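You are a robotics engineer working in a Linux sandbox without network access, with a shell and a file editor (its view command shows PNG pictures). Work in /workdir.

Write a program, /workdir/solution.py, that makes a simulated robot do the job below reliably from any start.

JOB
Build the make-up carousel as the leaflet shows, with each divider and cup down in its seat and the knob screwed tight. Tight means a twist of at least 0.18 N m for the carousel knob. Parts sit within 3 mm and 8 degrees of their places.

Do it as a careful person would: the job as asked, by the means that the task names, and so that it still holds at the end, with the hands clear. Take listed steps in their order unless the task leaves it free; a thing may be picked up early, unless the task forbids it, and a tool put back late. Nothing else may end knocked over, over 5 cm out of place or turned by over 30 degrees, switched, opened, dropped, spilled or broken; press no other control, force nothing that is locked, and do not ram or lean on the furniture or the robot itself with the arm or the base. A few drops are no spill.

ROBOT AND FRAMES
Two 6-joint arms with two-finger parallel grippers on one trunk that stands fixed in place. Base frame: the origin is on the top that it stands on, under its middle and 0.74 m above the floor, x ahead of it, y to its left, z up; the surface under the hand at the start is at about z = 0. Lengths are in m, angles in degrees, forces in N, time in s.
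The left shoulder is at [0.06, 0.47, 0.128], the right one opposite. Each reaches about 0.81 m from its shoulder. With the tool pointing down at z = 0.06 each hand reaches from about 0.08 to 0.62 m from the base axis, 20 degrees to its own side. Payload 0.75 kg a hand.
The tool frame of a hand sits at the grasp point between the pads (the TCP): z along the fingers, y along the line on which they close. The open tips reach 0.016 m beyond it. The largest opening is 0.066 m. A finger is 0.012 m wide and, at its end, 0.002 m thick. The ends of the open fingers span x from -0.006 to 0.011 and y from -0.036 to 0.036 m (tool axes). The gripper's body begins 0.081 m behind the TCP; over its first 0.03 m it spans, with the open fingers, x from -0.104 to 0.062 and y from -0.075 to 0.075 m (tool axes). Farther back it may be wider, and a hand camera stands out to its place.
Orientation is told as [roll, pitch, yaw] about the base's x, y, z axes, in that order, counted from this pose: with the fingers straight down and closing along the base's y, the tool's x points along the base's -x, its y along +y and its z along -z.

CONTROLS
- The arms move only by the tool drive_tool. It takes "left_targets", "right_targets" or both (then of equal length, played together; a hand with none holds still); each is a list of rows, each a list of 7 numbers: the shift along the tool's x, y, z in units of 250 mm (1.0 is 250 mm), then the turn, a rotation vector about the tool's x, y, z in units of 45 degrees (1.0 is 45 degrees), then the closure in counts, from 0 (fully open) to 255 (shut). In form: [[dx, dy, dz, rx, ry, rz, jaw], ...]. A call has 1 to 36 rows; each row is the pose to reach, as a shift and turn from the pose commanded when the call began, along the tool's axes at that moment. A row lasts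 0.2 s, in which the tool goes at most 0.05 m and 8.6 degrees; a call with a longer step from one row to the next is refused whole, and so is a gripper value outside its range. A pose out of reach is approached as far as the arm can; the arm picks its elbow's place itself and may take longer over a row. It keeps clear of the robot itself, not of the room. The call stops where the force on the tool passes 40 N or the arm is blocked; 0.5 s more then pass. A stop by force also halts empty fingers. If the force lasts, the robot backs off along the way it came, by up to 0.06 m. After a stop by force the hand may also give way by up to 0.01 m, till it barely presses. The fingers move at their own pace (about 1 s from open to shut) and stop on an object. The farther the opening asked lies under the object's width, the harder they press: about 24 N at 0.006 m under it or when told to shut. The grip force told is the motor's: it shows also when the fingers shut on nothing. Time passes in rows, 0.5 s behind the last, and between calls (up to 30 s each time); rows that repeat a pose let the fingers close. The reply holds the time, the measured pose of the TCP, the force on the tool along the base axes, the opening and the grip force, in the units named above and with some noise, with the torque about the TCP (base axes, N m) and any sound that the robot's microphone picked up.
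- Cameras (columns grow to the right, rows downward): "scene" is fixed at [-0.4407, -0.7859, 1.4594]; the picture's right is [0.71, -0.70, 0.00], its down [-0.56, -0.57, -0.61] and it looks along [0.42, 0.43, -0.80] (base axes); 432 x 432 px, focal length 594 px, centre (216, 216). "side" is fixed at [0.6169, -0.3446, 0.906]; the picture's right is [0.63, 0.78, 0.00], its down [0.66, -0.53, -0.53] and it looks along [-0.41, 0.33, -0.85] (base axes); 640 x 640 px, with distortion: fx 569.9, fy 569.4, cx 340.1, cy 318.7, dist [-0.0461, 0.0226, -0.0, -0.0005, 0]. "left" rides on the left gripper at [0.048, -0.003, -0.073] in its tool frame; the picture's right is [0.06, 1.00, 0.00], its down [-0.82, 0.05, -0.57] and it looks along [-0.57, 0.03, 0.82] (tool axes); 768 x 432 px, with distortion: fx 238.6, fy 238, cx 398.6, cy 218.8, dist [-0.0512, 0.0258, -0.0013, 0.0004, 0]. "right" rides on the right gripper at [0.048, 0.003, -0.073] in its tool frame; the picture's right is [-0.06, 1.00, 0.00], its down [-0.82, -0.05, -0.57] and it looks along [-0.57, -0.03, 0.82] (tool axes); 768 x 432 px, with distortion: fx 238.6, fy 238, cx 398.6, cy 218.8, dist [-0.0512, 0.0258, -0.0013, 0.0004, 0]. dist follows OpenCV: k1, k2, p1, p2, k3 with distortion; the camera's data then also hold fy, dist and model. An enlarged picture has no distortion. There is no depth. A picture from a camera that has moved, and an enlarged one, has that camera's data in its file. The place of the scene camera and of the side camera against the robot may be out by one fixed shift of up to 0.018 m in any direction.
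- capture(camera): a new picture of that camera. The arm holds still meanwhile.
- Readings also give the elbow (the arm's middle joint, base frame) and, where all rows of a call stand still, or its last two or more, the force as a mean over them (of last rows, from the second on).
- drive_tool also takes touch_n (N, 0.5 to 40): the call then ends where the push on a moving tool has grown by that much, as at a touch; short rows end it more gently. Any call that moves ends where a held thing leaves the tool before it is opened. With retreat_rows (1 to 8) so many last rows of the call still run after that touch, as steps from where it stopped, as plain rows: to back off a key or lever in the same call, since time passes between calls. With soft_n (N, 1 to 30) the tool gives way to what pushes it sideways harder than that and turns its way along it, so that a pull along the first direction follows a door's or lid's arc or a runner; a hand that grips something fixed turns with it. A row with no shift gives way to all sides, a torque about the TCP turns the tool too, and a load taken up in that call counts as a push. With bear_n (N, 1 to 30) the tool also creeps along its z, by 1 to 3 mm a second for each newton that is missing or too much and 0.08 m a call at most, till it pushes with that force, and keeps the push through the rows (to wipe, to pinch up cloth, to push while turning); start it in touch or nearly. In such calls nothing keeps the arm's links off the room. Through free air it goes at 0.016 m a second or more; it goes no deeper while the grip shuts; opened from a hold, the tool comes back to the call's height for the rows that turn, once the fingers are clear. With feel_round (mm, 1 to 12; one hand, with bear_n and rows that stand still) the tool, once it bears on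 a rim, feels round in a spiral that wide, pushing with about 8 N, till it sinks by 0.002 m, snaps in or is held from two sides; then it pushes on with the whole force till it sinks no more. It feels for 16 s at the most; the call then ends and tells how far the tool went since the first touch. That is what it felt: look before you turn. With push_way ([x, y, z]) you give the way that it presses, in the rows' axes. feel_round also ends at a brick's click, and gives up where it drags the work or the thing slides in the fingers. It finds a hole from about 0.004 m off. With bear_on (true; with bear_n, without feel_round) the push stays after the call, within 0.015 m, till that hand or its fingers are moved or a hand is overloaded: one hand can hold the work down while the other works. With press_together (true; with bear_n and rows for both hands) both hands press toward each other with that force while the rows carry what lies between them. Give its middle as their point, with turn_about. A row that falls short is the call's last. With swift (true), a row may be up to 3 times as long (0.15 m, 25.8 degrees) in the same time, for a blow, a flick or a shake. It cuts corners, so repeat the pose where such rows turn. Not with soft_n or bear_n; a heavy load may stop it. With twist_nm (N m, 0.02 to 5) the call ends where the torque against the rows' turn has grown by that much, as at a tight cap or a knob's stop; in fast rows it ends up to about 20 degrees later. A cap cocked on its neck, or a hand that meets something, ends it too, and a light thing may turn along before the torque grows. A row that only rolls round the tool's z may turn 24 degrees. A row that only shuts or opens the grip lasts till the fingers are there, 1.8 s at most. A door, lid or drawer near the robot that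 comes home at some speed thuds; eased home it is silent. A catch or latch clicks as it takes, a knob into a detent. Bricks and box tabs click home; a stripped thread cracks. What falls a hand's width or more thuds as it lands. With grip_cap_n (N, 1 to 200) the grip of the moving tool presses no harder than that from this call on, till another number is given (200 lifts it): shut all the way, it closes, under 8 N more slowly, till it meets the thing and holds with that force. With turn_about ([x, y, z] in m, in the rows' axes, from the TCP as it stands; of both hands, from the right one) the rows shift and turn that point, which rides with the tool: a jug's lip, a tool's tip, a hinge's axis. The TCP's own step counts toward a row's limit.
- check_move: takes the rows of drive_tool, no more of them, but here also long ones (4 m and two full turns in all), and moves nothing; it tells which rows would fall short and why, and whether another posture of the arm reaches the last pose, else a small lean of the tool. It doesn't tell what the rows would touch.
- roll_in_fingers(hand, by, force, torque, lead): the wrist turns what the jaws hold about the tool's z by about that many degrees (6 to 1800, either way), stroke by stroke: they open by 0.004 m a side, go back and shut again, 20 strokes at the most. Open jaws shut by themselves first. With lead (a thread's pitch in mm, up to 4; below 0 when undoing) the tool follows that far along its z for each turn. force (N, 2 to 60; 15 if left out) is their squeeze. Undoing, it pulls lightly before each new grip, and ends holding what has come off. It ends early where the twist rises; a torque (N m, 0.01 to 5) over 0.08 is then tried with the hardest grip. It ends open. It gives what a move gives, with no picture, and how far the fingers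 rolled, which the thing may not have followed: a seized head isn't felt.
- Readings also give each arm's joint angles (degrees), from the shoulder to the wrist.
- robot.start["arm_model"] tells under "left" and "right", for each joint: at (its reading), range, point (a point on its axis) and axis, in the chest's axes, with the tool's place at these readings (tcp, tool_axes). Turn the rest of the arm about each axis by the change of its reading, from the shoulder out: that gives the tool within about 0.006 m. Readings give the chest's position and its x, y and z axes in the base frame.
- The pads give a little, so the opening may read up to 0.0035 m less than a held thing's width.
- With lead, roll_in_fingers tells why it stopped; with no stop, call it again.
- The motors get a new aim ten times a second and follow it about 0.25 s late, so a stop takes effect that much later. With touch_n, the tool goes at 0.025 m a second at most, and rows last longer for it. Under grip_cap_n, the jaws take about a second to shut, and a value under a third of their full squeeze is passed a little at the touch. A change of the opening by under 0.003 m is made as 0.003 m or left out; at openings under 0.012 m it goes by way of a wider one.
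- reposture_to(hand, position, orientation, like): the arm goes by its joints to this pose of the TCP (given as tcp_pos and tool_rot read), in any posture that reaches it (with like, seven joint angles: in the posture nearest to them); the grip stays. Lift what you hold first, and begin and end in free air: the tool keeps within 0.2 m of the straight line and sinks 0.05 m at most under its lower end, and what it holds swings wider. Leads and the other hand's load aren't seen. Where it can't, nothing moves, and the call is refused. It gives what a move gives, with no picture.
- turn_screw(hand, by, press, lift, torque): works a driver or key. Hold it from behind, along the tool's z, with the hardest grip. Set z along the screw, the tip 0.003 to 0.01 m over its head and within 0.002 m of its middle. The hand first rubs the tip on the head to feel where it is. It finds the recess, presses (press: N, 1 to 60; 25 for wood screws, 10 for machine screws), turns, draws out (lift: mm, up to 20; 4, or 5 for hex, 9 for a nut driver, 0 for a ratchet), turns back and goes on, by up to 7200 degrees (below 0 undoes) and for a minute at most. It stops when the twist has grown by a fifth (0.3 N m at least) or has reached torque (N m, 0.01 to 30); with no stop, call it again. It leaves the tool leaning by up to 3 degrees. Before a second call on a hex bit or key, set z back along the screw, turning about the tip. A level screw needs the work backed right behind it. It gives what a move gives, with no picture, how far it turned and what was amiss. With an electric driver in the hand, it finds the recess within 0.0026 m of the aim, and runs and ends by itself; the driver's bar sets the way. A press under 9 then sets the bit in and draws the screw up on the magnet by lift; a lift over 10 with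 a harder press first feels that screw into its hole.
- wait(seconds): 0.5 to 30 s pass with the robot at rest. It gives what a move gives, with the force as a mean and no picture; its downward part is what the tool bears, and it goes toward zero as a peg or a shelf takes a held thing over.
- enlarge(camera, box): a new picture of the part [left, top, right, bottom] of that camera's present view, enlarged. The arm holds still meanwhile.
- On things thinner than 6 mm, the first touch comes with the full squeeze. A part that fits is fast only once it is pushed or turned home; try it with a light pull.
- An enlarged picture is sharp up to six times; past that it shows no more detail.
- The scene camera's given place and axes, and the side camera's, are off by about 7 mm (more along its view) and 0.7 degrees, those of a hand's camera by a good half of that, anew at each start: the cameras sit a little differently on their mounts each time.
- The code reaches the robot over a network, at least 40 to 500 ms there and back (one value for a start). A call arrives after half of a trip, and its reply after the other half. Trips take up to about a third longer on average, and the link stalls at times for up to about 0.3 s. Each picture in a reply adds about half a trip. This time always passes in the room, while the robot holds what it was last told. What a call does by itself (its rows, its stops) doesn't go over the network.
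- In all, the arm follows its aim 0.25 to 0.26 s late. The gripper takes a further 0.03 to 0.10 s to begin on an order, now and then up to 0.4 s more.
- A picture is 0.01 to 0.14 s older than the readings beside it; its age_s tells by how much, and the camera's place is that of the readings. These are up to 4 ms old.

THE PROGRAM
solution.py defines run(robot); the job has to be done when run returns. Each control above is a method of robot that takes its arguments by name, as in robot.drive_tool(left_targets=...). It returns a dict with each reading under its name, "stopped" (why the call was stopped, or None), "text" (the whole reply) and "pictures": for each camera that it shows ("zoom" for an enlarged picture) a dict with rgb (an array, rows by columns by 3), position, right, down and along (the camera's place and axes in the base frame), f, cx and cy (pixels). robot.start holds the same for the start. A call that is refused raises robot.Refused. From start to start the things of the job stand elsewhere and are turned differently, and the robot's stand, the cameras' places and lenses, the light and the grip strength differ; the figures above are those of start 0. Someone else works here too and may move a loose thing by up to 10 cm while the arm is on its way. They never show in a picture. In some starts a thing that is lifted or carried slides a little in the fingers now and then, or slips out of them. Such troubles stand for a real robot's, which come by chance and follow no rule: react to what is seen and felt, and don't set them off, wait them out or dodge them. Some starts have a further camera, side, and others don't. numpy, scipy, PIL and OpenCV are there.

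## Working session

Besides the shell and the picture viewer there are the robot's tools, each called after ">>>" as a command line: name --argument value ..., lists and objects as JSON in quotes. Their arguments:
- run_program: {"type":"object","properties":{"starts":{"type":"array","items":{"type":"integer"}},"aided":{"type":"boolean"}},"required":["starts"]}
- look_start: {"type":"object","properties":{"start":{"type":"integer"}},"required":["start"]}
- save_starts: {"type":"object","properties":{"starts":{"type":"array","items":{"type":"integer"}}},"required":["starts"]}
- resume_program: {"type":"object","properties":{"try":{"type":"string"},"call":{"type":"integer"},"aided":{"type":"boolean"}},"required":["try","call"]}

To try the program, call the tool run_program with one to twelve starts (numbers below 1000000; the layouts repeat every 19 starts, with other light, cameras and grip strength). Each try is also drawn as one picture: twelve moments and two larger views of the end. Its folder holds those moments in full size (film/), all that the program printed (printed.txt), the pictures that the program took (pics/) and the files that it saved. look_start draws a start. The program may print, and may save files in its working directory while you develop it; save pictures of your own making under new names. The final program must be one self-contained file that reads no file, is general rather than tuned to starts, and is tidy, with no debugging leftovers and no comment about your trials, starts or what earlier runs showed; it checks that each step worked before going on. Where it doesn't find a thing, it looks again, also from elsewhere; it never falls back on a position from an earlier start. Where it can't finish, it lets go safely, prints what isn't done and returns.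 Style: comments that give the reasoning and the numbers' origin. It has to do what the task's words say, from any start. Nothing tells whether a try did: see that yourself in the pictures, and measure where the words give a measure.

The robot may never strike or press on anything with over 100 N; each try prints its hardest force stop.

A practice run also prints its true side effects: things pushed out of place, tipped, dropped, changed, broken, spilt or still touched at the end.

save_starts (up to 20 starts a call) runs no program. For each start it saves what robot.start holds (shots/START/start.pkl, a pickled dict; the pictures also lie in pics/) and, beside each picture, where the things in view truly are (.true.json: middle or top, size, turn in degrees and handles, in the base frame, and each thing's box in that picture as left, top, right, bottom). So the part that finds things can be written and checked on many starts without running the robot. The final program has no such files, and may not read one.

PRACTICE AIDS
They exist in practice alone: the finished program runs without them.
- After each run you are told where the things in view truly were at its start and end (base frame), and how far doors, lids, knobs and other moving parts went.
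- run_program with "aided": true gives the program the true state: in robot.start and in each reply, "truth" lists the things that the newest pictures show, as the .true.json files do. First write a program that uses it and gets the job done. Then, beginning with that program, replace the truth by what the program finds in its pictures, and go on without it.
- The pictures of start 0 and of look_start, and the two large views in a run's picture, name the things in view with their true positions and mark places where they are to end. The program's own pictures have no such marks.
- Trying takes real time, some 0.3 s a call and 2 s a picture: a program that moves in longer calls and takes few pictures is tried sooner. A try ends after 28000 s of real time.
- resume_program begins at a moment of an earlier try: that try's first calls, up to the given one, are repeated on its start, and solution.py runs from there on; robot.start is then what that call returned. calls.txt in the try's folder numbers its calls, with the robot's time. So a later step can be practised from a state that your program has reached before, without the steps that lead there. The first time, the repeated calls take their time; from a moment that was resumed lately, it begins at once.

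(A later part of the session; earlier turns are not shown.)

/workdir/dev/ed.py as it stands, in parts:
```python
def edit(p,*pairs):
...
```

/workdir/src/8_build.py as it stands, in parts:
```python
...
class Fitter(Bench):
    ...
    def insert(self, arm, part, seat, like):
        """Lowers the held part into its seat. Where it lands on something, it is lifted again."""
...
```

```bash
cd /workdir; cat src/9_run.py; cat /tmp/c2.py
```

```text
# ---------------------------------------------------------------------------
# The leaflet's steps
# ---------------------------------------------------------------------------

PITCH = 1.0           # the knob sinks by this much in a turn
THREAD = 6.0          # and by this much from where it first rests on the stud
KNOB_GRIP = 182.0     # the height of the TCP on the knob, before it is screwed down
STROKE = 150 * DEG    # the wrist rolls this far either way
# N m. Undoing takes about a fifth less than tightening, and that too is to be well over the job's
# 0.18. The pads slip from about 0.35 on; should they do so sooner, a lower twist still tells.
TWISTS = (0.28, 0.28, 0.24, 0.2)
# The leaflet shows a divider midway between hub and rim, 49.5 mm out. Its edges read 0.5 mm more.
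SLOT = 50.0
SLOT_PLAY = np.array([1, 0.3, 0.1, 4 * DEG, 0.2 * DEG, 0.3 * DEG])  # it slides, and it tips
TIPPING = np.arctan(4 / 58)  # by its thickness and height, a divider rights itself up to this lean
# How far out and up the carousel reaches once parts of a kind are on it; a sleeve means the post.
BULK = {'turntable': (85, 41), 'sleeve': (16, 171), 'divider': (80, 86), 'cup tray': (74, 101),
        'cup': (66, 138)}


class Job(Fitter):
    def __init__(self, robot):
        super().__init__(robot)

        def on_post(z):
            return [Seat(self.turntable, shift(z=z), STUD_TIP - z, POST_END - z)]

        quarters = symmetries(self.turntable.shape)
        self.slots = [Seat(self.turntable, T @ shift(SLOT, 0, FLOOR), 27, 11, berth=1.5)
                      for T in quarters]
        self.slides, self.tight = 0, False
        self.steps = [
            ('ring', [Seat(self.foot, shift(z=16), 35, 35)]),
            ('turntable', [Seat(self.foot, shift(z=25), 26, 26)]),
            ('sleeve', on_post(30)),
            ('divider', self.slots),
            ('cup tray', on_post(64)),
            ('sleeve', on_post(84)),
            ('cup', [Seat(self.tray, T @ shift(SEAT, SEAT, FLOOR), 10, 10) for T in quarters]),
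            ('dish', on_post(118)),
            ('knob', [Seat(self.dish, shift(z=16 + THREAD), 6, 6)])]

    def way_nearer(self):
        """The shift over bare table that the foot needs for the knob's sake, or else None.

        With the elbow bent by under 20 degrees, the hand's height wanders by 5 mm and more. That
        lifts the knob off its stud.
        """
        centre = self.foot.middle() * [1, 1, 0]
        arm, radius = self.nearer(centre), self.foot.shape.radius
        points = arm.obstacles([self.foot, *self.kit['ring']], other_hand=False)[:, :2]
        cells = MAP.reshape(-1, 3) * [1, 1, 0]
        cells = cells[norm(cells - centre, axis=1) > radius + 15]  # beyond its own shadow

        def elbow(way):
            head = centre + way + [0, 0, KNOB_GRIP]
            return arm.solve(shift(*head) @ arm.attitude(head, 0, 0))[2] / DEG

        if elbow(0) > 20:
            return None
        for angle in np.array([180, 190, 170, 200, 160, 215, 145]) * DEG:
            ways = np.outer(range(20, 150, 5), [np.cos(angle), np.sin(angle), 0])
            for way in ways:
                spot = centre + way
                if (self.clutter_at(cells[norm(cells - spot, axis=1) < radius + 3]) > 0.6
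                        or norm(points - spot[:2], axis=1).min() < radius + 10):
                    break
                if elbow(way) > 26:
                    return way
        return None

    def slide_foot(self, way):
        """Draws the foot over the table by its pin."""
        self.slides += 1
        there = shift(*way) @ self.foot.place()
        arm, _, hold, _ = self.plan([self.foot], [Seat(None, there, 0, 0)])
        self.park(self.other(arm))
        self.approach(arm, self.foot, hold)
        self.shut_on(arm, self.foot)
        arm.follow(arm.line(shift(*way) @ arm.aim(), step=4))
        self.foot.T = shift(*way) @ self.foot.T
        self.foot.loosen(spread(4, 0.2, 0.2, 0))
        self.let_go()
        self.find_carousel()

    def hemmed_in(self):
        """The parts that the growing carousel would leave no good grip on when their turn comes."""
        centre, bulk, found = self.foot.middle() * [1, 1, 0], np.zeros((0, 3)), []

        def best_ease(part, more):
            return max(self.best_pick(arm, part, grip_pose(part.kind, tilt * DEG),
                                      np.vstack([arm.obstacles(other_hand=False), more]))[0]
                       for arm in self.scene.arms for tilt in range(-20, 71, 10))

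        for kind, _ in self.steps:
            radius, top = BULK.get(kind, (0, 0))
            wall = [(radius * np.cos(a), radius * np.sin(a), z)
                    for a in np.arange(0, 360, 6) * DEG for z in range(top, 24, -8)]
            bulk = np.vstack([bulk, np.reshape(wall, (-1, 3)) + centre])
            for part in self.kit[kind] * (kind not in ('ring', 'turntable')):
                if part.is_known() and norm(part.middle() - centre) < 200:
                    if best_ease(part, bulk) < min(0.6, 0.7 * best_ease(part, bulk[:0])):
                        found.append(part)
        return found

    def make_room(self):
        """Draws the foot nearer, or moves one more of these parts away. True if all is well."""
        if not any(arm.held for arm in self.scene.arms):
            self.survey('turntable')
            way = self.way_nearer()
            if way is not None and self.slides < 3:  # else it has to do where it is
                self.slide_foot(way)
                return False
            parts = self.hemmed_in()[:1]
            if not parts:
                return True
            self.fetch(*self.plan(parts, self.free_spots(parts[0])[:10]))
        self.set_down(self.left if self.left.held else self.right)
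        return False

    def present(self, slots):
        """The post bars the way to the far slots, so a free one is turned toward the dividers."""
        self.survey('divider')
        divider = next(part for part in self.kit['divider'] if part.is_known() and not part.seat)
        for _ in range(3):
            centre = self.turntable.place()[:3, 3]
            toward = self.nearer(divider.middle()).heading(centre)
            angle = min(((toward - bearing(slot.place()[:3, 3] - centre)) % (2 * np.pi) - np.pi
                         for slot in slots), key=abs)
            if abs(angle) < 52 * DEG:
                return
            angle = np.clip(angle + np.sign(angle) * 45 * DEG, -90 * DEG, 90 * DEG)
            self.spin(self.turntable, angle)

    def turn_aslant(self):
        """Turns the dividers to 45 degrees from the arm that is to steady the turntable.

        For one that points within 15 degrees of its shoulder, its wrist would have to be straight.
        """
        T = self.turntable.place()
        toward = self.other(self.nearer(T[:3, 3])).heading(T[:3, 3])
        angle = (toward - bearing(T[:, 0])) % (90 * DEG) - 45 * DEG
        if abs(angle) > 23 * DEG:
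            self.spin(self.dish, angle)

    def pinch(self, arms, slots, avoid=()):
        """Shuts the first of the arms that can on the outer end of a divider in these slots."""
        holds = [slot.T @ turn('z', np.pi) @ shift(-20, 0, 29) @ turn('y', -tilt * DEG)
                 @ FINGERS_DOWN @ shift(z=-TIP) for slot in slots for tilt in range(40, 80, 10)]
        for arm in arms:
            points = np.vstack([arm.obstacles(other_hand=False), *avoid])
            eases = [self.ease(arm, [T, T @ shift(z=-BACK)], points, GRIPS['turntable'][0] + SPARE)
                     for T in self.turntable.place() @ holds]
            if max(eases) > 0:
                self.park(self.other(arm))
                self.approach(arm, self.turntable, holds[np.argmax(eases)])
                self.shut_on(arm, slots[0].part)
                return arm
        return None

    def steady(self):
        """Pinches a divider, leaving room for a hand on the knob. Returns the arm."""
        sweep = [apply(self.knob.place() @ like @ grip_pose('knob', 0), body.corners + offset)
                 for like in symmetries(self.knob.shape) for body, offset in hand_bodies(OPEN)]
        near = self.nearer(self.knob.middle())
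        arm = self.pinch([self.other(near), near], self.slots, sweep)
        if arm is None:
            raise Trouble('no divider is within reach to hold the turntable by')
        return arm

    def over_knob(self, arm, roll):
        """The posture that grips the knob, as upright as the reach allows."""
        _, height, past = GRIPS['knob']
        head = apply(self.knob.place(), [0, 0, height])
        for tilt in np.arange(0, 20, 0.25) * DEG:
            q = arm.solve(shift(*head) @ arm.attitude(head, 0, tilt) @ shift(z=past - TIP))
            if q[2] > 13 * DEG:
                break
        return np.r_[q[:5], roll]

    def stroke(self, arm, start, angle, step, twist):
        """Grips the knob and turns it, following the thread down. True if the twist stops it."""
        arm.follow([self.over_knob(arm, start)])
        self.turntable.loosen(spread(0.5, 0.1, 0.2, 2))
        self.knob.loosen(spread(0.3, 1, 0.3, 0))
        self.observe(arm, [self.dish, self.knob])
        arm.settle(arm.pose_at(self.over_knob(arm, start)), 0.5)
        arm.open_to(0)
        if not arm.grips(self.knob):
            self.knob.seat.part = None
            self.knob.seat = None
            self.knob.lose()
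            raise Trouble('the knob has come off its stud')
        way = [arm.aim() @ turn('z', a) @ shift(z=PITCH * a / (2 * np.pi))
               for a in np.arange(step, angle, step)]
        # Correcting what is left of the arm's error would now drag or lift the carousel.
        stopped = not arm.follow([arm.solve(T) for T in way], gain=0, twist_nm=twist)
        arm.open_to(GRIPS['knob'][0] + SPARE)
        return stopped

    def fasten(self):
        """Runs the knob down in long strokes, then tightens it in slow ones, which stop exactly.

        Meanwhile the other hand holds a divider, or the turntable would turn with the knob.
        """
        if self.knob.seat is None and not self.fill(*self.steps[-1]):
            return False
        holder = self.steady()
        pinched, bias = inv(self.turntable.place()) @ holder.tool.place(), holder.bias
        arm = self.other(holder)
        points = arm.obstacles(other_hand=False)
        picks = [self.best_pick(arm, self.knob, grip_pose('knob', tilt * DEG), points)
                 for tilt in (5, 20)]
        hold = max(picks, key=lambda pick: pick[0])[1]
        self.approach(arm, self.knob, hold, [self.dish])
        arm.follow([self.over_knob(arm, 0)])
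        for _ in range(14):
            if (self.stroke(arm, -STROKE, 2 * STROKE, 4.3 * DEG, 0.1)
                    and self.knob.seat.miss(self.knob)[0][2] < 1.8 - THREAD):
                break
        else:
            raise Trouble('the knob does not run down its thread')
        if not any(self.stroke(arm, 0, 32 * DEG, DEG, twist) for twist in TWISTS):
            raise Trouble('the knob does not get tight')
        self.tight = True
        arm.go(self.knob.place() @ hold)
        # The strokes drag the pinched divider along its slot, so it is slid back.
        self.turntable.loosen(spread(1, 0.1, 0.2, 2))
        if all(self.observe(holder, [self.turntable])):
            holder.settle(self.turntable.place() @ pinched, 0.7)
            holder.relax(bias)
        self.let_go()
        return True

    def leaning(self):
        """Looks under the cup tray from all round. Returns the slots whose dividers may lean."""
        self.turntable.loosen(spread(0.5, 0.1, 0.2, 2))
        for slot in self.slots:
            slot.part.loosen(SLOT_PLAY)
        seen = []
        for arm in self.scene.arms:
            self.park(self.other(arm))
            for swing in np.array([45, 0, -45]) * DEG:
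                T = arm.viewpoint(apply(self.turntable.place(), [0, 0, 30]), 250, swing, 55 * DEG)
                if T is not None:
                    arm.travel(T)
                    seen.append(self.observe(arm, [self.turntable, *self.kit['divider']])[0])
        if not any(seen):
            raise Trouble('the carousel has been moved')
        doubts = [self.scene.expect(self.turntable, slot.part)[1][3, 3]**0.5 for slot in self.slots]
        return [slot for slot, doubt in zip(self.slots, doubts)
                if slot.miss(slot.part)[1] + doubt > TIPPING]

    def true_up(self):
        """Stands one more leaning divider upright, by a pinch. True if there is none.

        A jolt can tip one against its rails, by 6 degrees and 2.5 mm. With its 2 mm of play along
        the slot, that may take it over the job's 3 mm.
        """
        slots = self.leaning()
        if not slots:
            return True
        if self.pinch(self.scene.arms, slots):
            self.let_go()
        else:  # pointing straight to the left or right, it is always within reach
            self.spin(self.knob, np.pi / 2 - bearing(slots[0].place()[:, 0]) % np.pi)
        return False

    def let_go(self):
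        """Opens the empty hands and draws them back along their fingers."""
        for arm in sorted(self.scene.arms, key=lambda arm: -arm.tool.place()[2, 3]):
            if arm.held is None and arm.tool.place()[2, 3] < 220:
                arm.open_to(min(OPEN, max(arm.gap + SPARE * (arm.jaw == 255), 16)))
                with contextlib.suppress(Trouble):  # part of the way will do
                    arm.go(arm.aim() @ shift(z=-BACK))

    def get_clear(self):
        """Gets both hands out of the work after trouble, and notes where it arose."""
        for arm in self.scene.arms:
            arm.failures.append(arm.aim())
            if arm.held and not arm.grips(arm.held):
                arm.held.lose()
                arm.held = None
        self.let_go()
        for arm in self.scene.arms:
            if arm.held:
                self.park(self.other(arm))
                rise = POST_TOP + 15 - arm.held.place()[2, 3]
                arm.go(arm.pose_at(arm.raised(arm.wanted, arm.aim()[2, 3] + rise)))

    def persist(self, step, *arguments):
        """Tries a step till it returns True."""
        trouble = None
        for _ in range(10):
            try:
                if trouble:
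                    self.get_clear()
                    if self.foot.is_known():
                        self.find_carousel()
                trouble = None
                if step(*arguments):
                    self.left.failures, self.right.failures = [], []
                    return
            except Trouble as error:
                trouble = error
        raise trouble or Trouble('ten goes at one step were not enough')

    def fill(self, kind, seats):
        free = [seat for seat in seats if seat.part is None]
        held = self.left.held or self.right.held
        # Till the turntable is on, the foot may yet be moved to where it hems other parts in.
        if (held.kind != kind if held else self.turntable.seat is None) and not self.make_room():
            return False
        if not held:
            if kind == 'divider':
                self.present(free)
            elif kind == 'knob':
                self.turn_aslant()
        self.mount(kind, free)
        return any(seat.part for seat in free)

    def build(self):
        for arm in self.scene.arms:
            self.persist(self.calibrate, arm)
        self.persist(self.make_room)
        for kind, seats in self.steps:
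            for _ in seats:
                self.persist(self.fill, kind, seats)
        self.persist(self.fasten)
        self.persist(self.true_up)

    def undone(self):
        return ([f'seat a {kind}' for kind, seats in self.steps for seat in seats if not seat.part]
                + ['tighten the knob'] * (not self.tight) + ['see that the dividers are upright'])

    def withdraw(self):
        """Puts down what is still held, and takes both hands away from the work."""
        for arm in self.scene.arms:
            with contextlib.suppress(Trouble):
                if arm.held:
                    self.set_down(arm)
                self.park(arm)


def run(robot):
    job = Job(robot)
    try:
        job.build()
    except Trouble as trouble:
        with contextlib.suppress(Trouble):
            job.get_clear()
        print(f'Stopped because {trouble}. Still to do: {", ".join(job.undone())}.')
    job.withdraw()
import sys; sys.path.insert(0,'/workdir'); sys.dont_write_bytecode=True
import solution as S, numpy as np, glob, cv2, os, time
from solution import *
os.chdir('/tmp')
for d in sorted(glob.glob('/workdir/runs/05[015]_*')):
    f=sorted(glob.glob(f'{d}/s/m*.pkl'),key=lambda f:int(f.split('/m')[-1][:-4]))[0]
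    job=S._loads(open(f,'rb').read())[1]; c=job.foot.middle()*[1,1,0]; arm=job.nearer(c); head=c+[0,0,KNOB_GRIP]
    e=arm.solve(shift(*head)@arm.attitude(head,0,0))[2]/DEG
    if e<32:
        w=job.way_nearer(); print(d[-12:],c.round(),'elbow',round(e),w,end=' ')
        if w is not None:
            a,_,hold,sk=job.plan([job.foot],[Seat(None,shift(*w)@job.foot.place(),0,0)]); print(a.side,(a.solve(job.foot.place()@hold)/DEG).round(),end='')
        print()
job=S._loads(open('/workdir/runs/055_start222/s/m1413.pkl','rb').read())[1]
print(job.right.pose_at(job.over_knob(job.right,0))[:3,3], job.foot.place()[:3,3])
job=S._loads(open('/workdir/runs/052_start133/s/m1260.pkl','rb').read())[1]
print(job.left.pose_at(job.over_knob(job.left,0))[:3,3], job.foot.place()[:3,3])
```

```bash
cd /workdir; diff -r src_bak_055 src; cat build.sh; ls dev
```

```text
diff -r src_bak_055/8_build.py src/8_build.py
10c10
<          'knob': (30, 23, 10)}
---
>          'knob': (30, 23, 10), 'foot': (12, 40, 4)}
diff -r src_bak_055/9_run.py src/9_run.py
8a9
> KNOB_GRIP = 182.0     # the height of the TCP on the knob, before it is screwed down
32c33
<         self.tight = False
---
>         self.slides, self.tight = 0, False
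43a45,87
>     def way_nearer(self):
>         """The shift over bare table that the foot needs for the knob's sake, or else None.
> 
>         With the elbow bent by under 20 degrees, the hand's height wanders by 5 mm and more. That
>         lifts the knob off its stud.
>         """
>         centre = self.foot.middle() * [1, 1, 0]
>         arm, radius = self.nearer(centre), self.foot.shape.radius
>         points = arm.obstacles([self.foot, *self.kit['ring']], other_hand=False)[:, :2]
>         cells = MAP.reshape(-1, 3) * [1, 1, 0]
>         cells = cells[norm(cells - centre, axis=1) > radius + 15]  # beyond its own shadow
> 
>         def elbow(way):
>             head = centre + way + [0, 0, KNOB_GRIP]
>             return arm.solve(shift(*head) @ arm.attitude(head, 0, 0))[2] / DEG
> 
>         if elbow(0) > 20:
>             return None
>         for angle in np.array([180, 190, 170, 200, 160, 215, 145]) * DEG:
>             ways = np.outer(range(20, 150, 5), [np.cos(angle), np.sin(angle), 0])
>             for way in ways:
>                 spot = centre + way
>                 if (self.clutter_at(cells[norm(cells - spot, axis=1) < radius + 3]) > 0.6
>                         or norm(points - spot[:2], axis=1).min() < radius + 10):
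>                     break
>                 if elbow(way) > 26:
>                     return way
>         return None
> 
>     def slide_foot(self, way):
>         """Draws the foot over the table by its pin."""
>         self.slides += 1
>         there = shift(*way) @ self.foot.place()
>         arm, _, hold, _ = self.plan([self.foot], [Seat(None, there, 0, 0)])
>         self.park(self.other(arm))
>         self.approach(arm, self.foot, hold)
>         self.shut_on(arm, self.foot)
>         arm.follow(arm.line(shift(*way) @ arm.aim(), step=4))
>         self.foot.T = shift(*way) @ self.foot.T
>         self.foot.loosen(spread(4, 0.2, 0.2, 0))
>         self.let_go()
>         self.find_carousel()
> 
65c109
<         """Moves one more of these parts away. True if there is none."""
---
>         """Draws the foot nearer, or moves one more of these parts away. True if all is well."""
67a112,115
>             way = self.way_nearer()
>             if way is not None and self.slides < 3:  # else it has to do where it is
>                 self.slide_foot(way)
>                 return False
142c190,195
<         self.shut_on(arm, self.knob)
---
>         arm.open_to(0)
>         if not arm.grips(self.knob):
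>             self.knob.seat.part = None
>             self.knob.seat = None
>             self.knob.lose()
>             raise Trouble('the knob has come off its stud')
154a208,209
>         if self.knob.seat is None and not self.fill(*self.steps[-1]):
>             return False
#!/bin/bash
# build.sh [final] : joins src/*.py into solution.py, with the development tail unless "final"
cd /workdir; cat src/[0-9]*.py > solution.py; [ "$1" = final ] || cat dev/tail.py $1 >> solution.py
python3 -c "import sys; sys.dont_write_bytecode=True; import solution"
V.pkl
V2.pkl
V3.pkl
V4.pkl
__pycache__
base0.py
c.sh
chk.py
div.py
ed.py
fit0.py
geo.py
inject.py
j.py
kin0.py
lat.py
lean.py
leanoff.py
mk.py
moved.py
off.py
pinch_map.py
rbias.py
rock.py
s.sh
seg.sh
sheet.py
shp.py
steady_map.py
sum.sh
sv.py
t1.py
t10.py
t11.py
t2.py
t20.py
t21.py
t22.py
t23.py
t24.py
t25.py
t26.py
t27.py
t28.py
t29.py
t3.py
t30.py
t31.py
t32.py
t33.py
t34.py
t4.py
t40.py
t41.py
t42.py
t5.py
t6.py
t7.py
t8.py
t9.py
tail.py
trunk.py
undo.py
wide.py
x.py
x_base.py
x_body.py
x_flat.py
x_knob.py
x_rest.py
x_servo.py
x_survey.py
x_true.py
x_trunk.py
```

```bash
cd /workdir; python3 - <<'E'
import sys; sys.path.insert(0,'dev'); from ed import edit
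edit('src/9_run.py',("KNOB_GRIP = 182.0 ","KNOB_GRIP = 193.5 "),("> radius + 15]  # beyond its own shadow","> radius + 25]  # beyond its own shadow"))
E
./build.sh; time python3 /tmp/c2.py; cat dev/x_flat.py | head -40; cat dev/tail.py | head -90
```

```text
050_start120 [315. -14.   0.] elbow 28 None 
050_start121 [327. -20.   0.] elbow 29 None 
050_start124 [327. -19.   0.] elbow 29 None 
050_start127 [394. -37.   0.] elbow 0 [-30.   0.   0.] left [-58.  51.  55.   0.  55.   2.]
051_start133 [325.  28.   0.] elbow 31 None 
051_start137 [351.  23.   0.] elbow 25 None 
051_start139 [315. -11.   0.] elbow 28 None 
051_start146 [393. -37.   0.] elbow 0 [-30.   0.   0.] left [-56.  53.  52.   0.  56.   3.]
051_start165 [387. -34.   0.] elbow 0 [-35.   0.   0.] left [-57.  50.  58.   0.  54.   1.]
051_start184 [385. -32.   0.] elbow 0 [-35.   0.   0.] left [-58.  50.  58.   3.  54.  -6.]
051_start203 [394. -36.   0.] elbow 0 [-30.   0.   0.] right [52. 41. 73.  7. 48. -5.]
055_start222 [390. -34.   0.] elbow 0 [-35.   0.   0.] left [-58.  51.  56.   1.  54.   1.]
055_start228 [325.  28.   0.] elbow 31 None 
055_start232 [350.  23.   0.] elbow 24 None 
055_start234 [312. -13.   0.] elbow 28 None 
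[386.72 -30.87 193.48] [387.01 -28.53  -0.66]
[326.41  28.98 193.48] [326.93  30.03  -0.61]
_ways = ways_to_grip
@_wrap(Job, 'fill')
def _(o, self, kind, seats):
    if kind == 'sleeve' and not _S.get('laid') and norm(self.foot.middle()[:2] - [320, 33]) > 9:
        _S['laid'] = 1; k = int(abs(self.robot.start['left_tcp_pos'][2]) * 1e4) % 5
        what = ('cup', 'knob', 'cup', 'sleeve', 'knob')[k]
        options = [(self.best_pick(arm, part, grip_pose(what, 50 * DEG), arm.obstacles(other_hand=False)), arm, part)
                   for arm in self.scene.arms for part in self.kit[what] if part.is_known()]
        (ease, hold), arm, part = max(options, key=lambda o: o[0][0])
        _log('== INJECT', what, ease)
        if ease > 0.3:
            self.fetch(arm, part, hold, IDENTITY)
            spots = self.free_spots; self.free_spots = lambda p: spots(p)[150:]
            try: self.set_down(arm)
            finally: del self.free_spots
            part.flat = True
    return o(self, kind, seats)
_snap0 = _snap
def _snap(name):
    if 'free_spots' not in vars(_S['bench']): _snap0(name)
@_wrap(Fitter, 'plan')
def _(o, self, parts, seats):
    global ways_to_grip
    flat = [p for p in parts if getattr(p, 'flat', 0)]
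    if flat:
        flat[0].flat = False; parts = flat; _log('== FLAT plan')
        ways_to_grip = lambda: [w for w in _ways() if abs(w[1]) > 85 * DEG]
    try: return o(self, parts, seats)
    finally: ways_to_grip = _ways

# ======================= development only =======================
import pickle as _pk, os as _os, time as _time, sys as _sys
np.set_printoptions(precision=2, suppress=True, linewidth=200)
_S = dict(n=0, view=None, notes=[], t0=_time.process_time())
def _log(*a):
    with open('dev.log', 'a') as f: print(*a, file=f)
def _flush():
    v = _S['view']
    if v is None: return
    im = v.raw[:, :, ::-1].copy()
    for shape, T, col, txt, S in _S['notes']:
        if len(S):
            U = v.project(apply(T, S[:, 0]))
            for u in U: cv2.circle(im, tuple(np.round(np.clip(u, -999, 1999) * 16).astype(int)), 12, col, -1, cv2.LINE_AA, 4)
            cv2.putText(im, txt, tuple(np.clip(U.min(0), 12, 700).astype(int).tolist()), 0, 0.45, col, 1, cv2.LINE_AA)
    cv2.putText(im, f"{_S['n']} {v.arm.side}", (3, 425), 0, 0.6, (255, 255, 255), 2)
    _os.makedirs('v', exist_ok=True); cv2.imwrite(f"v/{_S['n']:03d}.jpg", im, [1, 88]); _S['view'] = None
def _wrap(cls, name):
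    def deco(f):
        orig = getattr(cls, name); setattr(cls, name, lambda *a, **k: f(orig, *a, **k))
    return deco
@_wrap(View, '__init__')
def _(o, self, arm, picture):
    _flush(); o(self, arm, picture); self.raw = picture['rgb']; _S.update(n=_S['n'] + 1, view=self, notes=[]); _S['scene'] = arm.scene
    if 'calls' in _S: _snap(f"{_S['n']:03d}")
    _log(f"-- view {_S['n']} {arm.side} f={self.f:.0f} call {_S.get('calls')} cpu {_time.process_time() - _S['t0']:.0f}")
@_wrap(View, 'match')
def _(o, self, part, expected, cov):
    score, T = o(self, part, expected, cov)
    if score is not None:
        S = self.visible(part.shape, T, part)
        _S['notes'].append((part.shape, T, (0, 255, 0) if score >= GOOD_FIT else (0, 0, 255), f'{part.kind} {score:.2f}', S))
        _log(f'   match {part.kind} {score:.2f} n={len(S)} d', to_vector(inv(expected) @ T) / spread(1, 1, 1, 1), 'sd', np.sqrt(np.diag(cov)) / spread(1, 1, 1, 1))
    return score, T
@_wrap(View, 'search')
def _(o, self, kind):
    r = o(self, kind); shape = SHAPES[kind]; done = []
    for k, (sc, T) in enumerate(r):
        W = self.camera.place() @ T; m = apply(W, shape.middle)
        if sc < (0.5 if k else 0.4) or any(norm(m - d) < 12 for d in done): continue
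        done.append(m)
        _S['notes'].append((shape, T, (255, 255, 0) if sc >= GOOD_FIT + .05 else (255, 0, 255), f'{kind}? {sc:.2f}', self.visible(shape, T)))
        _log(f'   search {kind} {sc:.2f}', m.round(), f'lean {lean(W) / DEG:.0f} cov {self.coverage(shape, T):.2f} col {self.colour_share(shape, T):.2f}')
    return r
@_wrap(Part, 'lose')
def _(o, self):
    if self.is_known(): _log('   LOSE', self.kind, self.middle().round())
    o(self)
@_wrap(Scene, 'update')
def _(o, self, camera, part, *a, **k):
    r = o(self, camera, part, *a, **k)
    if not r: _log('   SURPRISE', part.kind)
    return r
import io as _io, zlib as _zl
def _dumps(obj):
    class P(_pk.Pickler):
        def persistent_id(s, o):
            if isinstance(o, Shape): return ('shape', next(k for k, v in SHAPES.items() if v is o))
            if o is _S.get('robot'): return ('robot', 0)
            if isinstance(o, type) and globals().get(o.__name__) is o and o.__module__ == Shape.__module__: return ('class', o.__name__)
            if isinstance(o, np.ndarray) and o.ndim == 3 and o.dtype == np.uint8: return ('none', 0)
    b = _io.BytesIO(); P(b).dump(obj); return _zl.compress(b.getvalue(), 1)
def _loads(data, robot=None):
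    class U(_pk.Unpickler):
        def persistent_load(s, p): return {'shape': lambda: SHAPES[p[1]], 'robot': lambda: robot, 'class': lambda: globals()[p[1]], 'none': lambda: None}[p[0]]()
    return U(_io.BytesIO(_zl.decompress(data))).load()
def _snap(name):
    _os.makedirs('s', exist_ok=True); open(f's/{name}.pkl', 'wb').write(_dumps((_S['calls'], _S['bench'])))
@_wrap(Bench, '__init__')
def _(o, self, robot):
    _S['bench'] = self; _S['robot'] = robot; o(self, robot)
def _things(r):
    t = r.get('truth') or []
    if isinstance(t, dict): t = t.get('things') or [x for v in t.values() for x in (v.get('things', []) if isinstance(v, dict) else v if isinstance(v, list) else [])]
    if 'truth' in r and 'shown' not in _S: _S['shown'] = 1; _log('TRUTH', str(r['truth'])[:300])
    return [x for x in t if isinstance(x, dict) and 'centre' in x]
class _Rec:
    def __init__(s, robot): s.r = robot; s.start = robot.start; s.Refused = robot.Refused; s.f = open('rec.txt', 'w'); s.t = open('truth.txt', 'w'); _S['calls'] = 0
    def __getattr__(s, name):
        def call(**k):
            r = getattr(s.r, name)(**k); _S['calls'] += 1; _S['last'] = r
            if name != 'enlarge': print(repr((_S['calls'], name, {x: v for x, v in k.items() if 'targets' not in x}, {x: v for x, v in r.items() if x not in ('pictures', 'text', 'truth') and 'chest' not in x and 'elbow' not in x})), file=s.f, flush=True)
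            for t in _things(r):
                key = (t['name'], tuple(t['centre']), t.get('tilt'), t.get('yaw'))
                if key not in _S.setdefault('seen', set()):
                    _S['seen'].add(key); print(_S['calls'], t['name'], (1000 * np.array(t['centre'])).round().astype(int).tolist(), 'tilt', t.get('tilt'), 'yaw', t.get('yaw'), file=s.t, flush=True)
            if r.get('stopped'): _log('   STOPPED', _S['calls'], r['stopped'])
            odd = [x for x in r if x not in s.start and x not in ('stopped', 'text', 'pictures', 'truth') and 'mean' not in x and 'joints allow' not in x and 'cy of its own' not in x and 'so far' not in x]
            if odd: _log('   NOTE', _S['calls'], {x: r[x] for x in odd})/workdir/solution.py:1419: RuntimeWarning: Mean of empty slice.
  return np.sort(self.clutter[rows, columns])[-4:].mean()
numpy/_core/_methods.py:144: RuntimeWarning: invalid value encountered in scalar divide
  ret = ret.dtype.type(ret / rcount)

real	0m2.621s
user	0m2.645s
sys	0m0.122s
```

```bash
cd /workdir; cat src/8_build.py
```

```text
# ---------------------------------------------------------------------------
# Picking parts up and seating them
# ---------------------------------------------------------------------------

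# Where a part is held: its width there, the height on its axis, and how far the tips go past that.
GRIPS = {'ring': (42, 5.3, 1), 'turntable': (12, 115, 4), 'sleeve': (22, 25, 4),
         'divider': (4, 48, 5), 'cup tray': (22, 12, 3), 'cup': (32, 35, 4), 'dish': (22, 10.5, 3),
         'knob': (30, 23, 10), 'foot': (12, 40, 4)}
SPARE = 12.0   # by how much the fingers open wider than the part
BACK = 45.0    # the straight stretch before and after a grip
IN_HAND, LET_GO = spread(2, 1.5, 2, 2), spread(1, 0.7, 2, 2)
STUD_TIP, POST_END = 146.0, 133.0  # on the turntable


def grip_pose(kind, tilt):
    """The tool's pose in the part's frame, leaning by `tilt` toward the part's -x."""
    _, height, past = GRIPS[kind]
    return shift(z=height) @ turn('y', -tilt) @ FINGERS_DOWN @ shift(z=past - TIP)


def ways_to_grip():
    """Tilts of the grip and skews of the fingers against the part, weighted, the best first.

    The unusual ones are for tight corners. Fingers that come askew turn the part as they shut, up
    to 20 degrees; beyond that they would hold a square hub by its corners. A part that has fallen
    over may have to be taken square to its axis, or even from its foot end.
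    """
    ways = []
    for tilt, skew in itertools.product(range(-110, 111, 10), (0, 10, -10, 20, -20)):
        weight = max(0.1, 1 - abs(tilt - 22) / 120) * (0.1 if skew or abs(tilt) > 70 else 1)
        ways.append((weight * (1 - abs(skew) / 40), tilt * DEG, turn('z', skew * DEG)))
    return sorted(ways, key=lambda way: -way[0])


def symmetries(shape):
    """The turns that leave a part as it was. Plain cream parts also go in upside down."""
    count = shape.symmetry or 24
    turns = [turn('z', 2 * np.pi * k / count) for k in range(count)]
    over = shift(z=shape.height) @ turn('x', np.pi)
    return turns + [over @ T for T in turns if shape.colour == 'cream']


class Seat:
    """A place T on a parent part, or on the table.

    Higher than `free` above it, the part can go sideways; from `entry` down it is a close fit.
    Between the two it is best kept `berth` along the seat's x, and so it is as it lands, when
    the arm gives way by about a millimetre.
    """

    def __init__(self, parent, T, free, entry, berth=0.0):
        self.parent, self.T, self.free, self.entry, self.berth = parent, T, free, entry, berth
        self.part = None

    def place(self):
        return self.parent.place() @ self.T if self.parent else self.T

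    def miss(self, part):
        """Where the part's middle is against its place, and how far its axis leans."""
        T = inv(self.place()) @ part.place()
        return apply(T, part.shape.middle) - part.shape.middle, min(lean(T), np.pi - lean(T))

    def holds(self, part):
        """The job's limits of 3 mm and 8 degrees, less the error of seeing."""
        offset, tilt = self.miss(part)
        return norm(offset[:2]) < 2.7 and abs(offset[2]) < 2 and tilt < 6 * DEG


class Fitter(Bench):
    """Puts parts in their seats."""

    def ease(self, arm, poses, points, gap, floor=PEG_TOP):
        """How comfortable these tool poses are: up to about 2, and below 0 if they won't do."""
        joints = [arm.solve(T) for T in poses]
        reach = min(margin(q) for q in joints) / DEG
        if reach < 1.5:
            return -1
        room = min(arm.clearance(T, points, gap, floor=floor) for T in poses)
        if room < 1.5:
            return -1
        twist = abs(joints[0][3]) + abs(joints[0][5]) / 2
        ease = max(0.05, min(room, 10) / 10 + min(reach, 14) / 14 - 0.2 * twist)
        for failure in arm.failures:  # rather close the fingers another way, or lean otherwise
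            T = inv(failure) @ poses[0]
            if norm(T[:3, 3]) < BACK + 15:
                ease *= 1 - T[1, 1]**8 * (0.7 if T[0, 0] > 0.95 else 0.4)
        return ease

    def best_pick(self, arm, part, grip, points, skew=IDENTITY):
        """The easiest of the like grips on a part: its ease, and the tool's pose on the part."""
        gap = GRIPS[part.kind][0] + SPARE
        ground = apply(part.place(), part.shape.cloud)[:, 2].min()
        tips = [(x, side * (gap / 2 + y), TIP)
                for x in (-6, -2, 2, 6) for y in (-3, 0, 3, 6) for side in (1, -1)]
        options = []
        for hold in (like @ grip for like in symmetries(part.shape)):
            T = part.place() @ skew @ hold
            poses, swept = [T, T @ shift(z=-BACK), shift(z=BACK) @ T], apply(T, tips)
            ease = self.ease(arm, poses, points, gap, floor=ground - 1) * (1 - abs(T[2, 1]))
            if swept[:, 2].min() < PEG_TOP + 2:
                ease *= 1 - 0.9 * self.clutter_at(swept)
            options.append((ease, hold))
        return max(options, key=lambda option: option[0])

    def best_seat(self, arm, part, grip, seats):
        """The easiest way to seat a part held by `grip`: its ease, the seat and the part's turn."""
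        points, gap = arm.obstacles([part], other_hand=False), GRIPS[part.kind][0] + SPARE
        options = []
        for seat, like in itertools.product(seats, symmetries(part.shape)):
            T = seat.place() @ like @ grip
            poses = [T, T @ shift(z=-BACK), shift(z=seat.free + 15) @ T]
            options.append((self.ease(arm, poses, points, gap, floor=0), seat, like))
        return max(options, key=lambda option: option[0])

    def plan(self, parts, seats):
        """The arm, part and grip that suit best both where the part lies and where it goes.

        If no grip suits both, it is the best one for picking up, and has to be changed on the way.
        """
        best = 0, None
        for (weight, tilt, skew), arm in itertools.product(ways_to_grip(), self.scene.arms):
            if 2 * weight < best[0]:  # no ease can make up for that
                break
            grip = grip_pose(parts[0].kind, tilt)
            seating, points = None, arm.obstacles(other_hand=False)
            for part in parts:
                picking, hold = self.best_pick(arm, part, grip, points, skew)
                if picking * weight > best[0]:
                    seating = seating or self.best_seat(arm, part, grip, seats)
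                    merit = max(min(picking, seating[0]), 0.01 * picking) * weight
                    if merit > best[0]:
                        best = merit, (arm, part, hold, skew)
        if best[1] is None:
            for part in parts:
                part.lose()
            raise Trouble(f'no way to grip a {parts[0].kind}')
        return best[1]

    def approach(self, arm, part, hold, others=()):
        """Brings the open fingers in along their length, looking as they go."""
        arm.open_to(GRIPS[part.kind][0] + SPARE)
        arm.travel(part.place() @ hold @ shift(z=-BACK))
        for back in 22, 0:
            if not any(self.observe(arm, [*others, part])):
                part.lose()
                raise Trouble(f'the {part.kind} has been moved')
            if not arm.creep(part.place() @ hold @ shift(z=-back), 8 if back else 3):
                raise Trouble(f'something is in the way of the grip on the {part.kind}')
        self.observe(arm, [*others, part])
        arm.settle(part.place() @ hold, 1)

    def shut_on(self, arm, part):
        """The pads give, so the opening reads up to 3.5 mm less than the part's width."""
        arm.open_to(0)
        if not (arm.grips(part) and -4.5 < arm.gap - GRIPS[part.kind][0] < 2):
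            part.lose()
            raise Trouble(f'the fingers missed the {part.kind}')

    def fetch(self, arm, part, hold, skew):
        self.park(self.other(arm))
        self.approach(arm, part, skew @ hold)
        self.shut_on(arm, part)
        part.hand_over(arm.tool, IN_HAND)
        # The pads bring the part to the middle between them, and square with them.
        off = to_vector(part.T @ hold) * [1, 0, 1, 0, 1, 0]
        part.reset(arm.tool, from_vector(off) @ inv(hold), IN_HAND)
        arm.held, arm.refusals = part, 0
        arm.go(shift(z=BACK) @ arm.aim())
        self.observe(arm, [part])

    def watch(self, arm, part):
        """Takes the free hand's camera to where it sees the whole carousel from the side.

        The holding hand's camera sees a divider edge-on, so this one has to see its face.
        """
        if arm.jaw:
            arm.open_to(OPEN)
        middle, swing = apply(self.foot.place(), [0, 0, 100]), 0
        if part.kind == 'divider':
            swing = (bearing(part.place()[:, 0]) - arm.heading(middle)) % np.pi - np.pi / 2
        T = arm.viewpoint(middle, 310, np.clip(swing, -55 * DEG, 55 * DEG), tilt=35 * DEG)
        if T is not None and distance_between(T, arm.tool.place())[0] > 20:
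            arm.travel(T)

    def check(self, part, seat):
        """Both cameras look at a part and at what it goes on. False if neither finds the latter."""
        supports = [seat.parent]
        if seat.parent not in (self.foot, self.turntable):
            supports.insert(0, self.turntable)
        supports[0].loosen(spread(0.4, 0.05, 0.2, 2))  # the foot slides, the turntable spins
        for loose in supports[1:] + [part]:
            rocking = 1.5 if loose is self.tray and loose.seat else 0.4  # under the cups
            loose.loosen(spread(0.2, 0.2, rocking, 0.7))
        seen = [self.observe(arm, supports + [part])
                for arm in sorted(self.scene.arms, key=lambda arm: arm.held is not part)]
        return any(any(results[:-1]) for results in seen)

    def insert(self, arm, part, seat, like):
        """Lowers the held part into its seat. Where it lands on something, it is lifted again."""
        def goal(height):
            berth = 0 if 0 <= height <= seat.entry else seat.berth
            return seat.place() @ shift(berth, 0, height) @ like @ inv(part.T)

        def offset():
            return (inv(seat.place()) @ part.place() @ inv(like))[:3, 3]

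        def in_line():
            """Beside its slot a divider is at least 7 mm off, and the other parts more."""
            return norm(offset()[:2]) < 4.5

        def lower():
            """Goes down in stages, with a look after each, and no further than the first touch."""
            for height in sorted({seat.free + 7, seat.entry + 7}, reverse=True):
                if offset()[2] > height - 5:
                    if not arm.creep(goal(height), 4):
                        return
                    self.check(part, seat)
                    arm.settle(goal(height), 2)
            if arm.enter(goal(seat.entry)):
                self.check(part, seat)
                if in_line() and arm.creep(goal(min(4, seat.entry - 6)), 8):
                    arm.creep(goal(-4), 1.5)

        self.park(self.other(arm))
        arm.travel(goal(seat.free + 20))
        self.watch(self.other(arm), part)
        if not self.check(part, seat):
            raise Trouble('the carousel has been moved')
        arm.settle(goal(seat.free + 15), 2)
        bias = arm.bias
        for _ in range(4):
            lower()
            arm.relax(bias)
            self.check(part, seat)
            if in_line() and offset()[2] < 3.5:
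                # A divider may come to lean in its slot, which takes it 2.5 mm off its place.
                # That leaves little for it to be off along the slot.
                if part.kind == 'divider' and abs(offset()[0]) > 0.7:
                    arm.settle(goal(1.5), 0.6)
                return
            rise = 12 if in_line() else max(12, seat.free + 12 - offset()[2])
            arm.go(shift(z=rise) @ arm.aim())
            self.check(part, seat)
        arm.refusals += 1
        raise Trouble(f'the {part.kind} does not go in')

    def release(self, arm, part, parent):
        part.hand_over(parent, LET_GO)
        arm.held = None
        arm.open_to(GRIPS[part.kind][0] + SPARE)
        arm.go(arm.aim() @ shift(z=-BACK))

    def free_spots(self, part):
        """Ways to leave a part on the table, the best first.

        A good spot is bare, open all round, well away from the carousel, and handy for the arm
        that is nearer to the carousel. As a last resort, a part is left lying on its side.
        """
        arm, centre = self.nearer(self.foot.middle()), self.foot.middle()[:2]
        points = arm.obstacles([part], other_hand=False)[:, :2]
        patch = np.mgrid[-1:1:21j, -1:1:21j].reshape(2, -1).T * (part.shape.radius + 8)

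        def merit(spot):
            free = min(norm(points - spot, axis=1).min(), norm(centre - spot) - 130)
            return (min(free - part.shape.radius, 70) - 80 * self.clutter_at(patch + spot)
                    - 0.15 * abs(norm(arm.shoulder[:2, 3] - spot) - 380))

        grid = itertools.product(range(130, 440, 20), range(-360, 361, 20))
        spots = [shift(*spot) for spot in sorted(grid, key=merit, reverse=True)[:150]]
        lying = [spot @ turn('z', arm.heading(spot[:3, 3]) + way * DEG)
                 @ resting(part.shape, turn('y', -tilt * DEG))  # with its top toward the arm
                 for tilt in FALLEN.get(part.kind, ())[:1]
                 for spot in spots for way in (0, 45, -45)]
        return [Seat(None, T, PEG_TOP, 0) for T in spots + lying]

    def set_down(self, arm):
        part = arm.held
        self.park(self.other(arm))
        for spot in self.free_spots(part):
            ease, _, like = self.best_seat(arm, part, inv(part.T), [spot])
            if ease > 0.5:
                goal = spot.place() @ like @ inv(part.T)
                arm.travel(shift(z=PEG_TOP + 12) @ goal)
                if arm.creep(shift(z=BOARD + 3) @ goal, 2):  # else it has come down on a peg
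                    arm.creep(shift(z=-4) @ goal, 1.5)
                    self.release(arm, part, None)
                    self.observe(arm, [part])
                    return
                arm.go(shift(z=PEG_TOP + 12) @ goal)
        raise Trouble(f'there is no place to put the {part.kind} down')

    def mount(self, kind, seats):
        """Takes one more part of a kind to one of these seats, or at least a step nearer to it."""
        self.survey(kind)
        if not any(arm.held for arm in self.scene.arms):
            loose = [part for part in self.kit[kind] if part.is_known() and part.seat is None]
            self.fetch(*self.plan([part for part in loose if part.parent] or loose, seats))
        arm = self.left if self.left.held else self.right
        part = arm.held
        ease, seat, like = self.best_seat(arm, part, inv(part.T), seats)
        # After two refusals the part may well lie otherwise in the fingers than it seems to. It is
        # put down for a new grip, except for a divider, which would fall over.
        if ease < 0 or (arm.refusals > 1 and kind != 'divider'):
            self.set_down(arm)
            return
        self.insert(arm, part, seat, like)
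        self.release(arm, part, seat.parent)
        self.check(part, seat)
        if not seat.holds(part):
            raise Trouble(f'the {part.kind} is not down in its seat')
        seat.part, part.seat = part, seat

    def spin(self, handle, angle):
        """Turns the turntable by its post, or by the hub of a part that is keyed to the post."""
        turntable, gap, options = self.turntable, GRIPS[handle.kind][0] + SPARE, []

        def carried(T, count):
            return [turntable.place() @ turn('z', part) @ inv(turntable.place()) @ T
                    for part in np.linspace(0, angle, count)]

        for arm in self.scene.arms:
            points = arm.obstacles(other_hand=False)
            for tilt, like in itertools.product((10, 20, 30), symmetries(handle.shape)):
                hold = like @ grip_pose(handle.kind, tilt * DEG)
                T = handle.place() @ hold
                poses = [T] + carried(T @ shift(z=-BACK), 3)
                if np.ptp([arm.solve(T)[5] for T in poses]) < np.pi:
                    options.append((self.ease(arm, poses, points, gap), arm, hold))
        _, arm, hold = max(options, key=lambda option: option[0])
        self.park(self.other(arm))
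        self.approach(arm, handle, hold)
        self.shut_on(arm, handle)
        arm.follow([arm.solve(T) for T in carried(arm.aim(), 20)])
        turntable.T = turntable.T @ turn('z', angle)
        turntable.loosen(spread(1, 0.2, 0.5, 3))
        arm.open_to(gap)
        arm.go(arm.aim() @ shift(z=-BACK))
        self.find_carousel()
```

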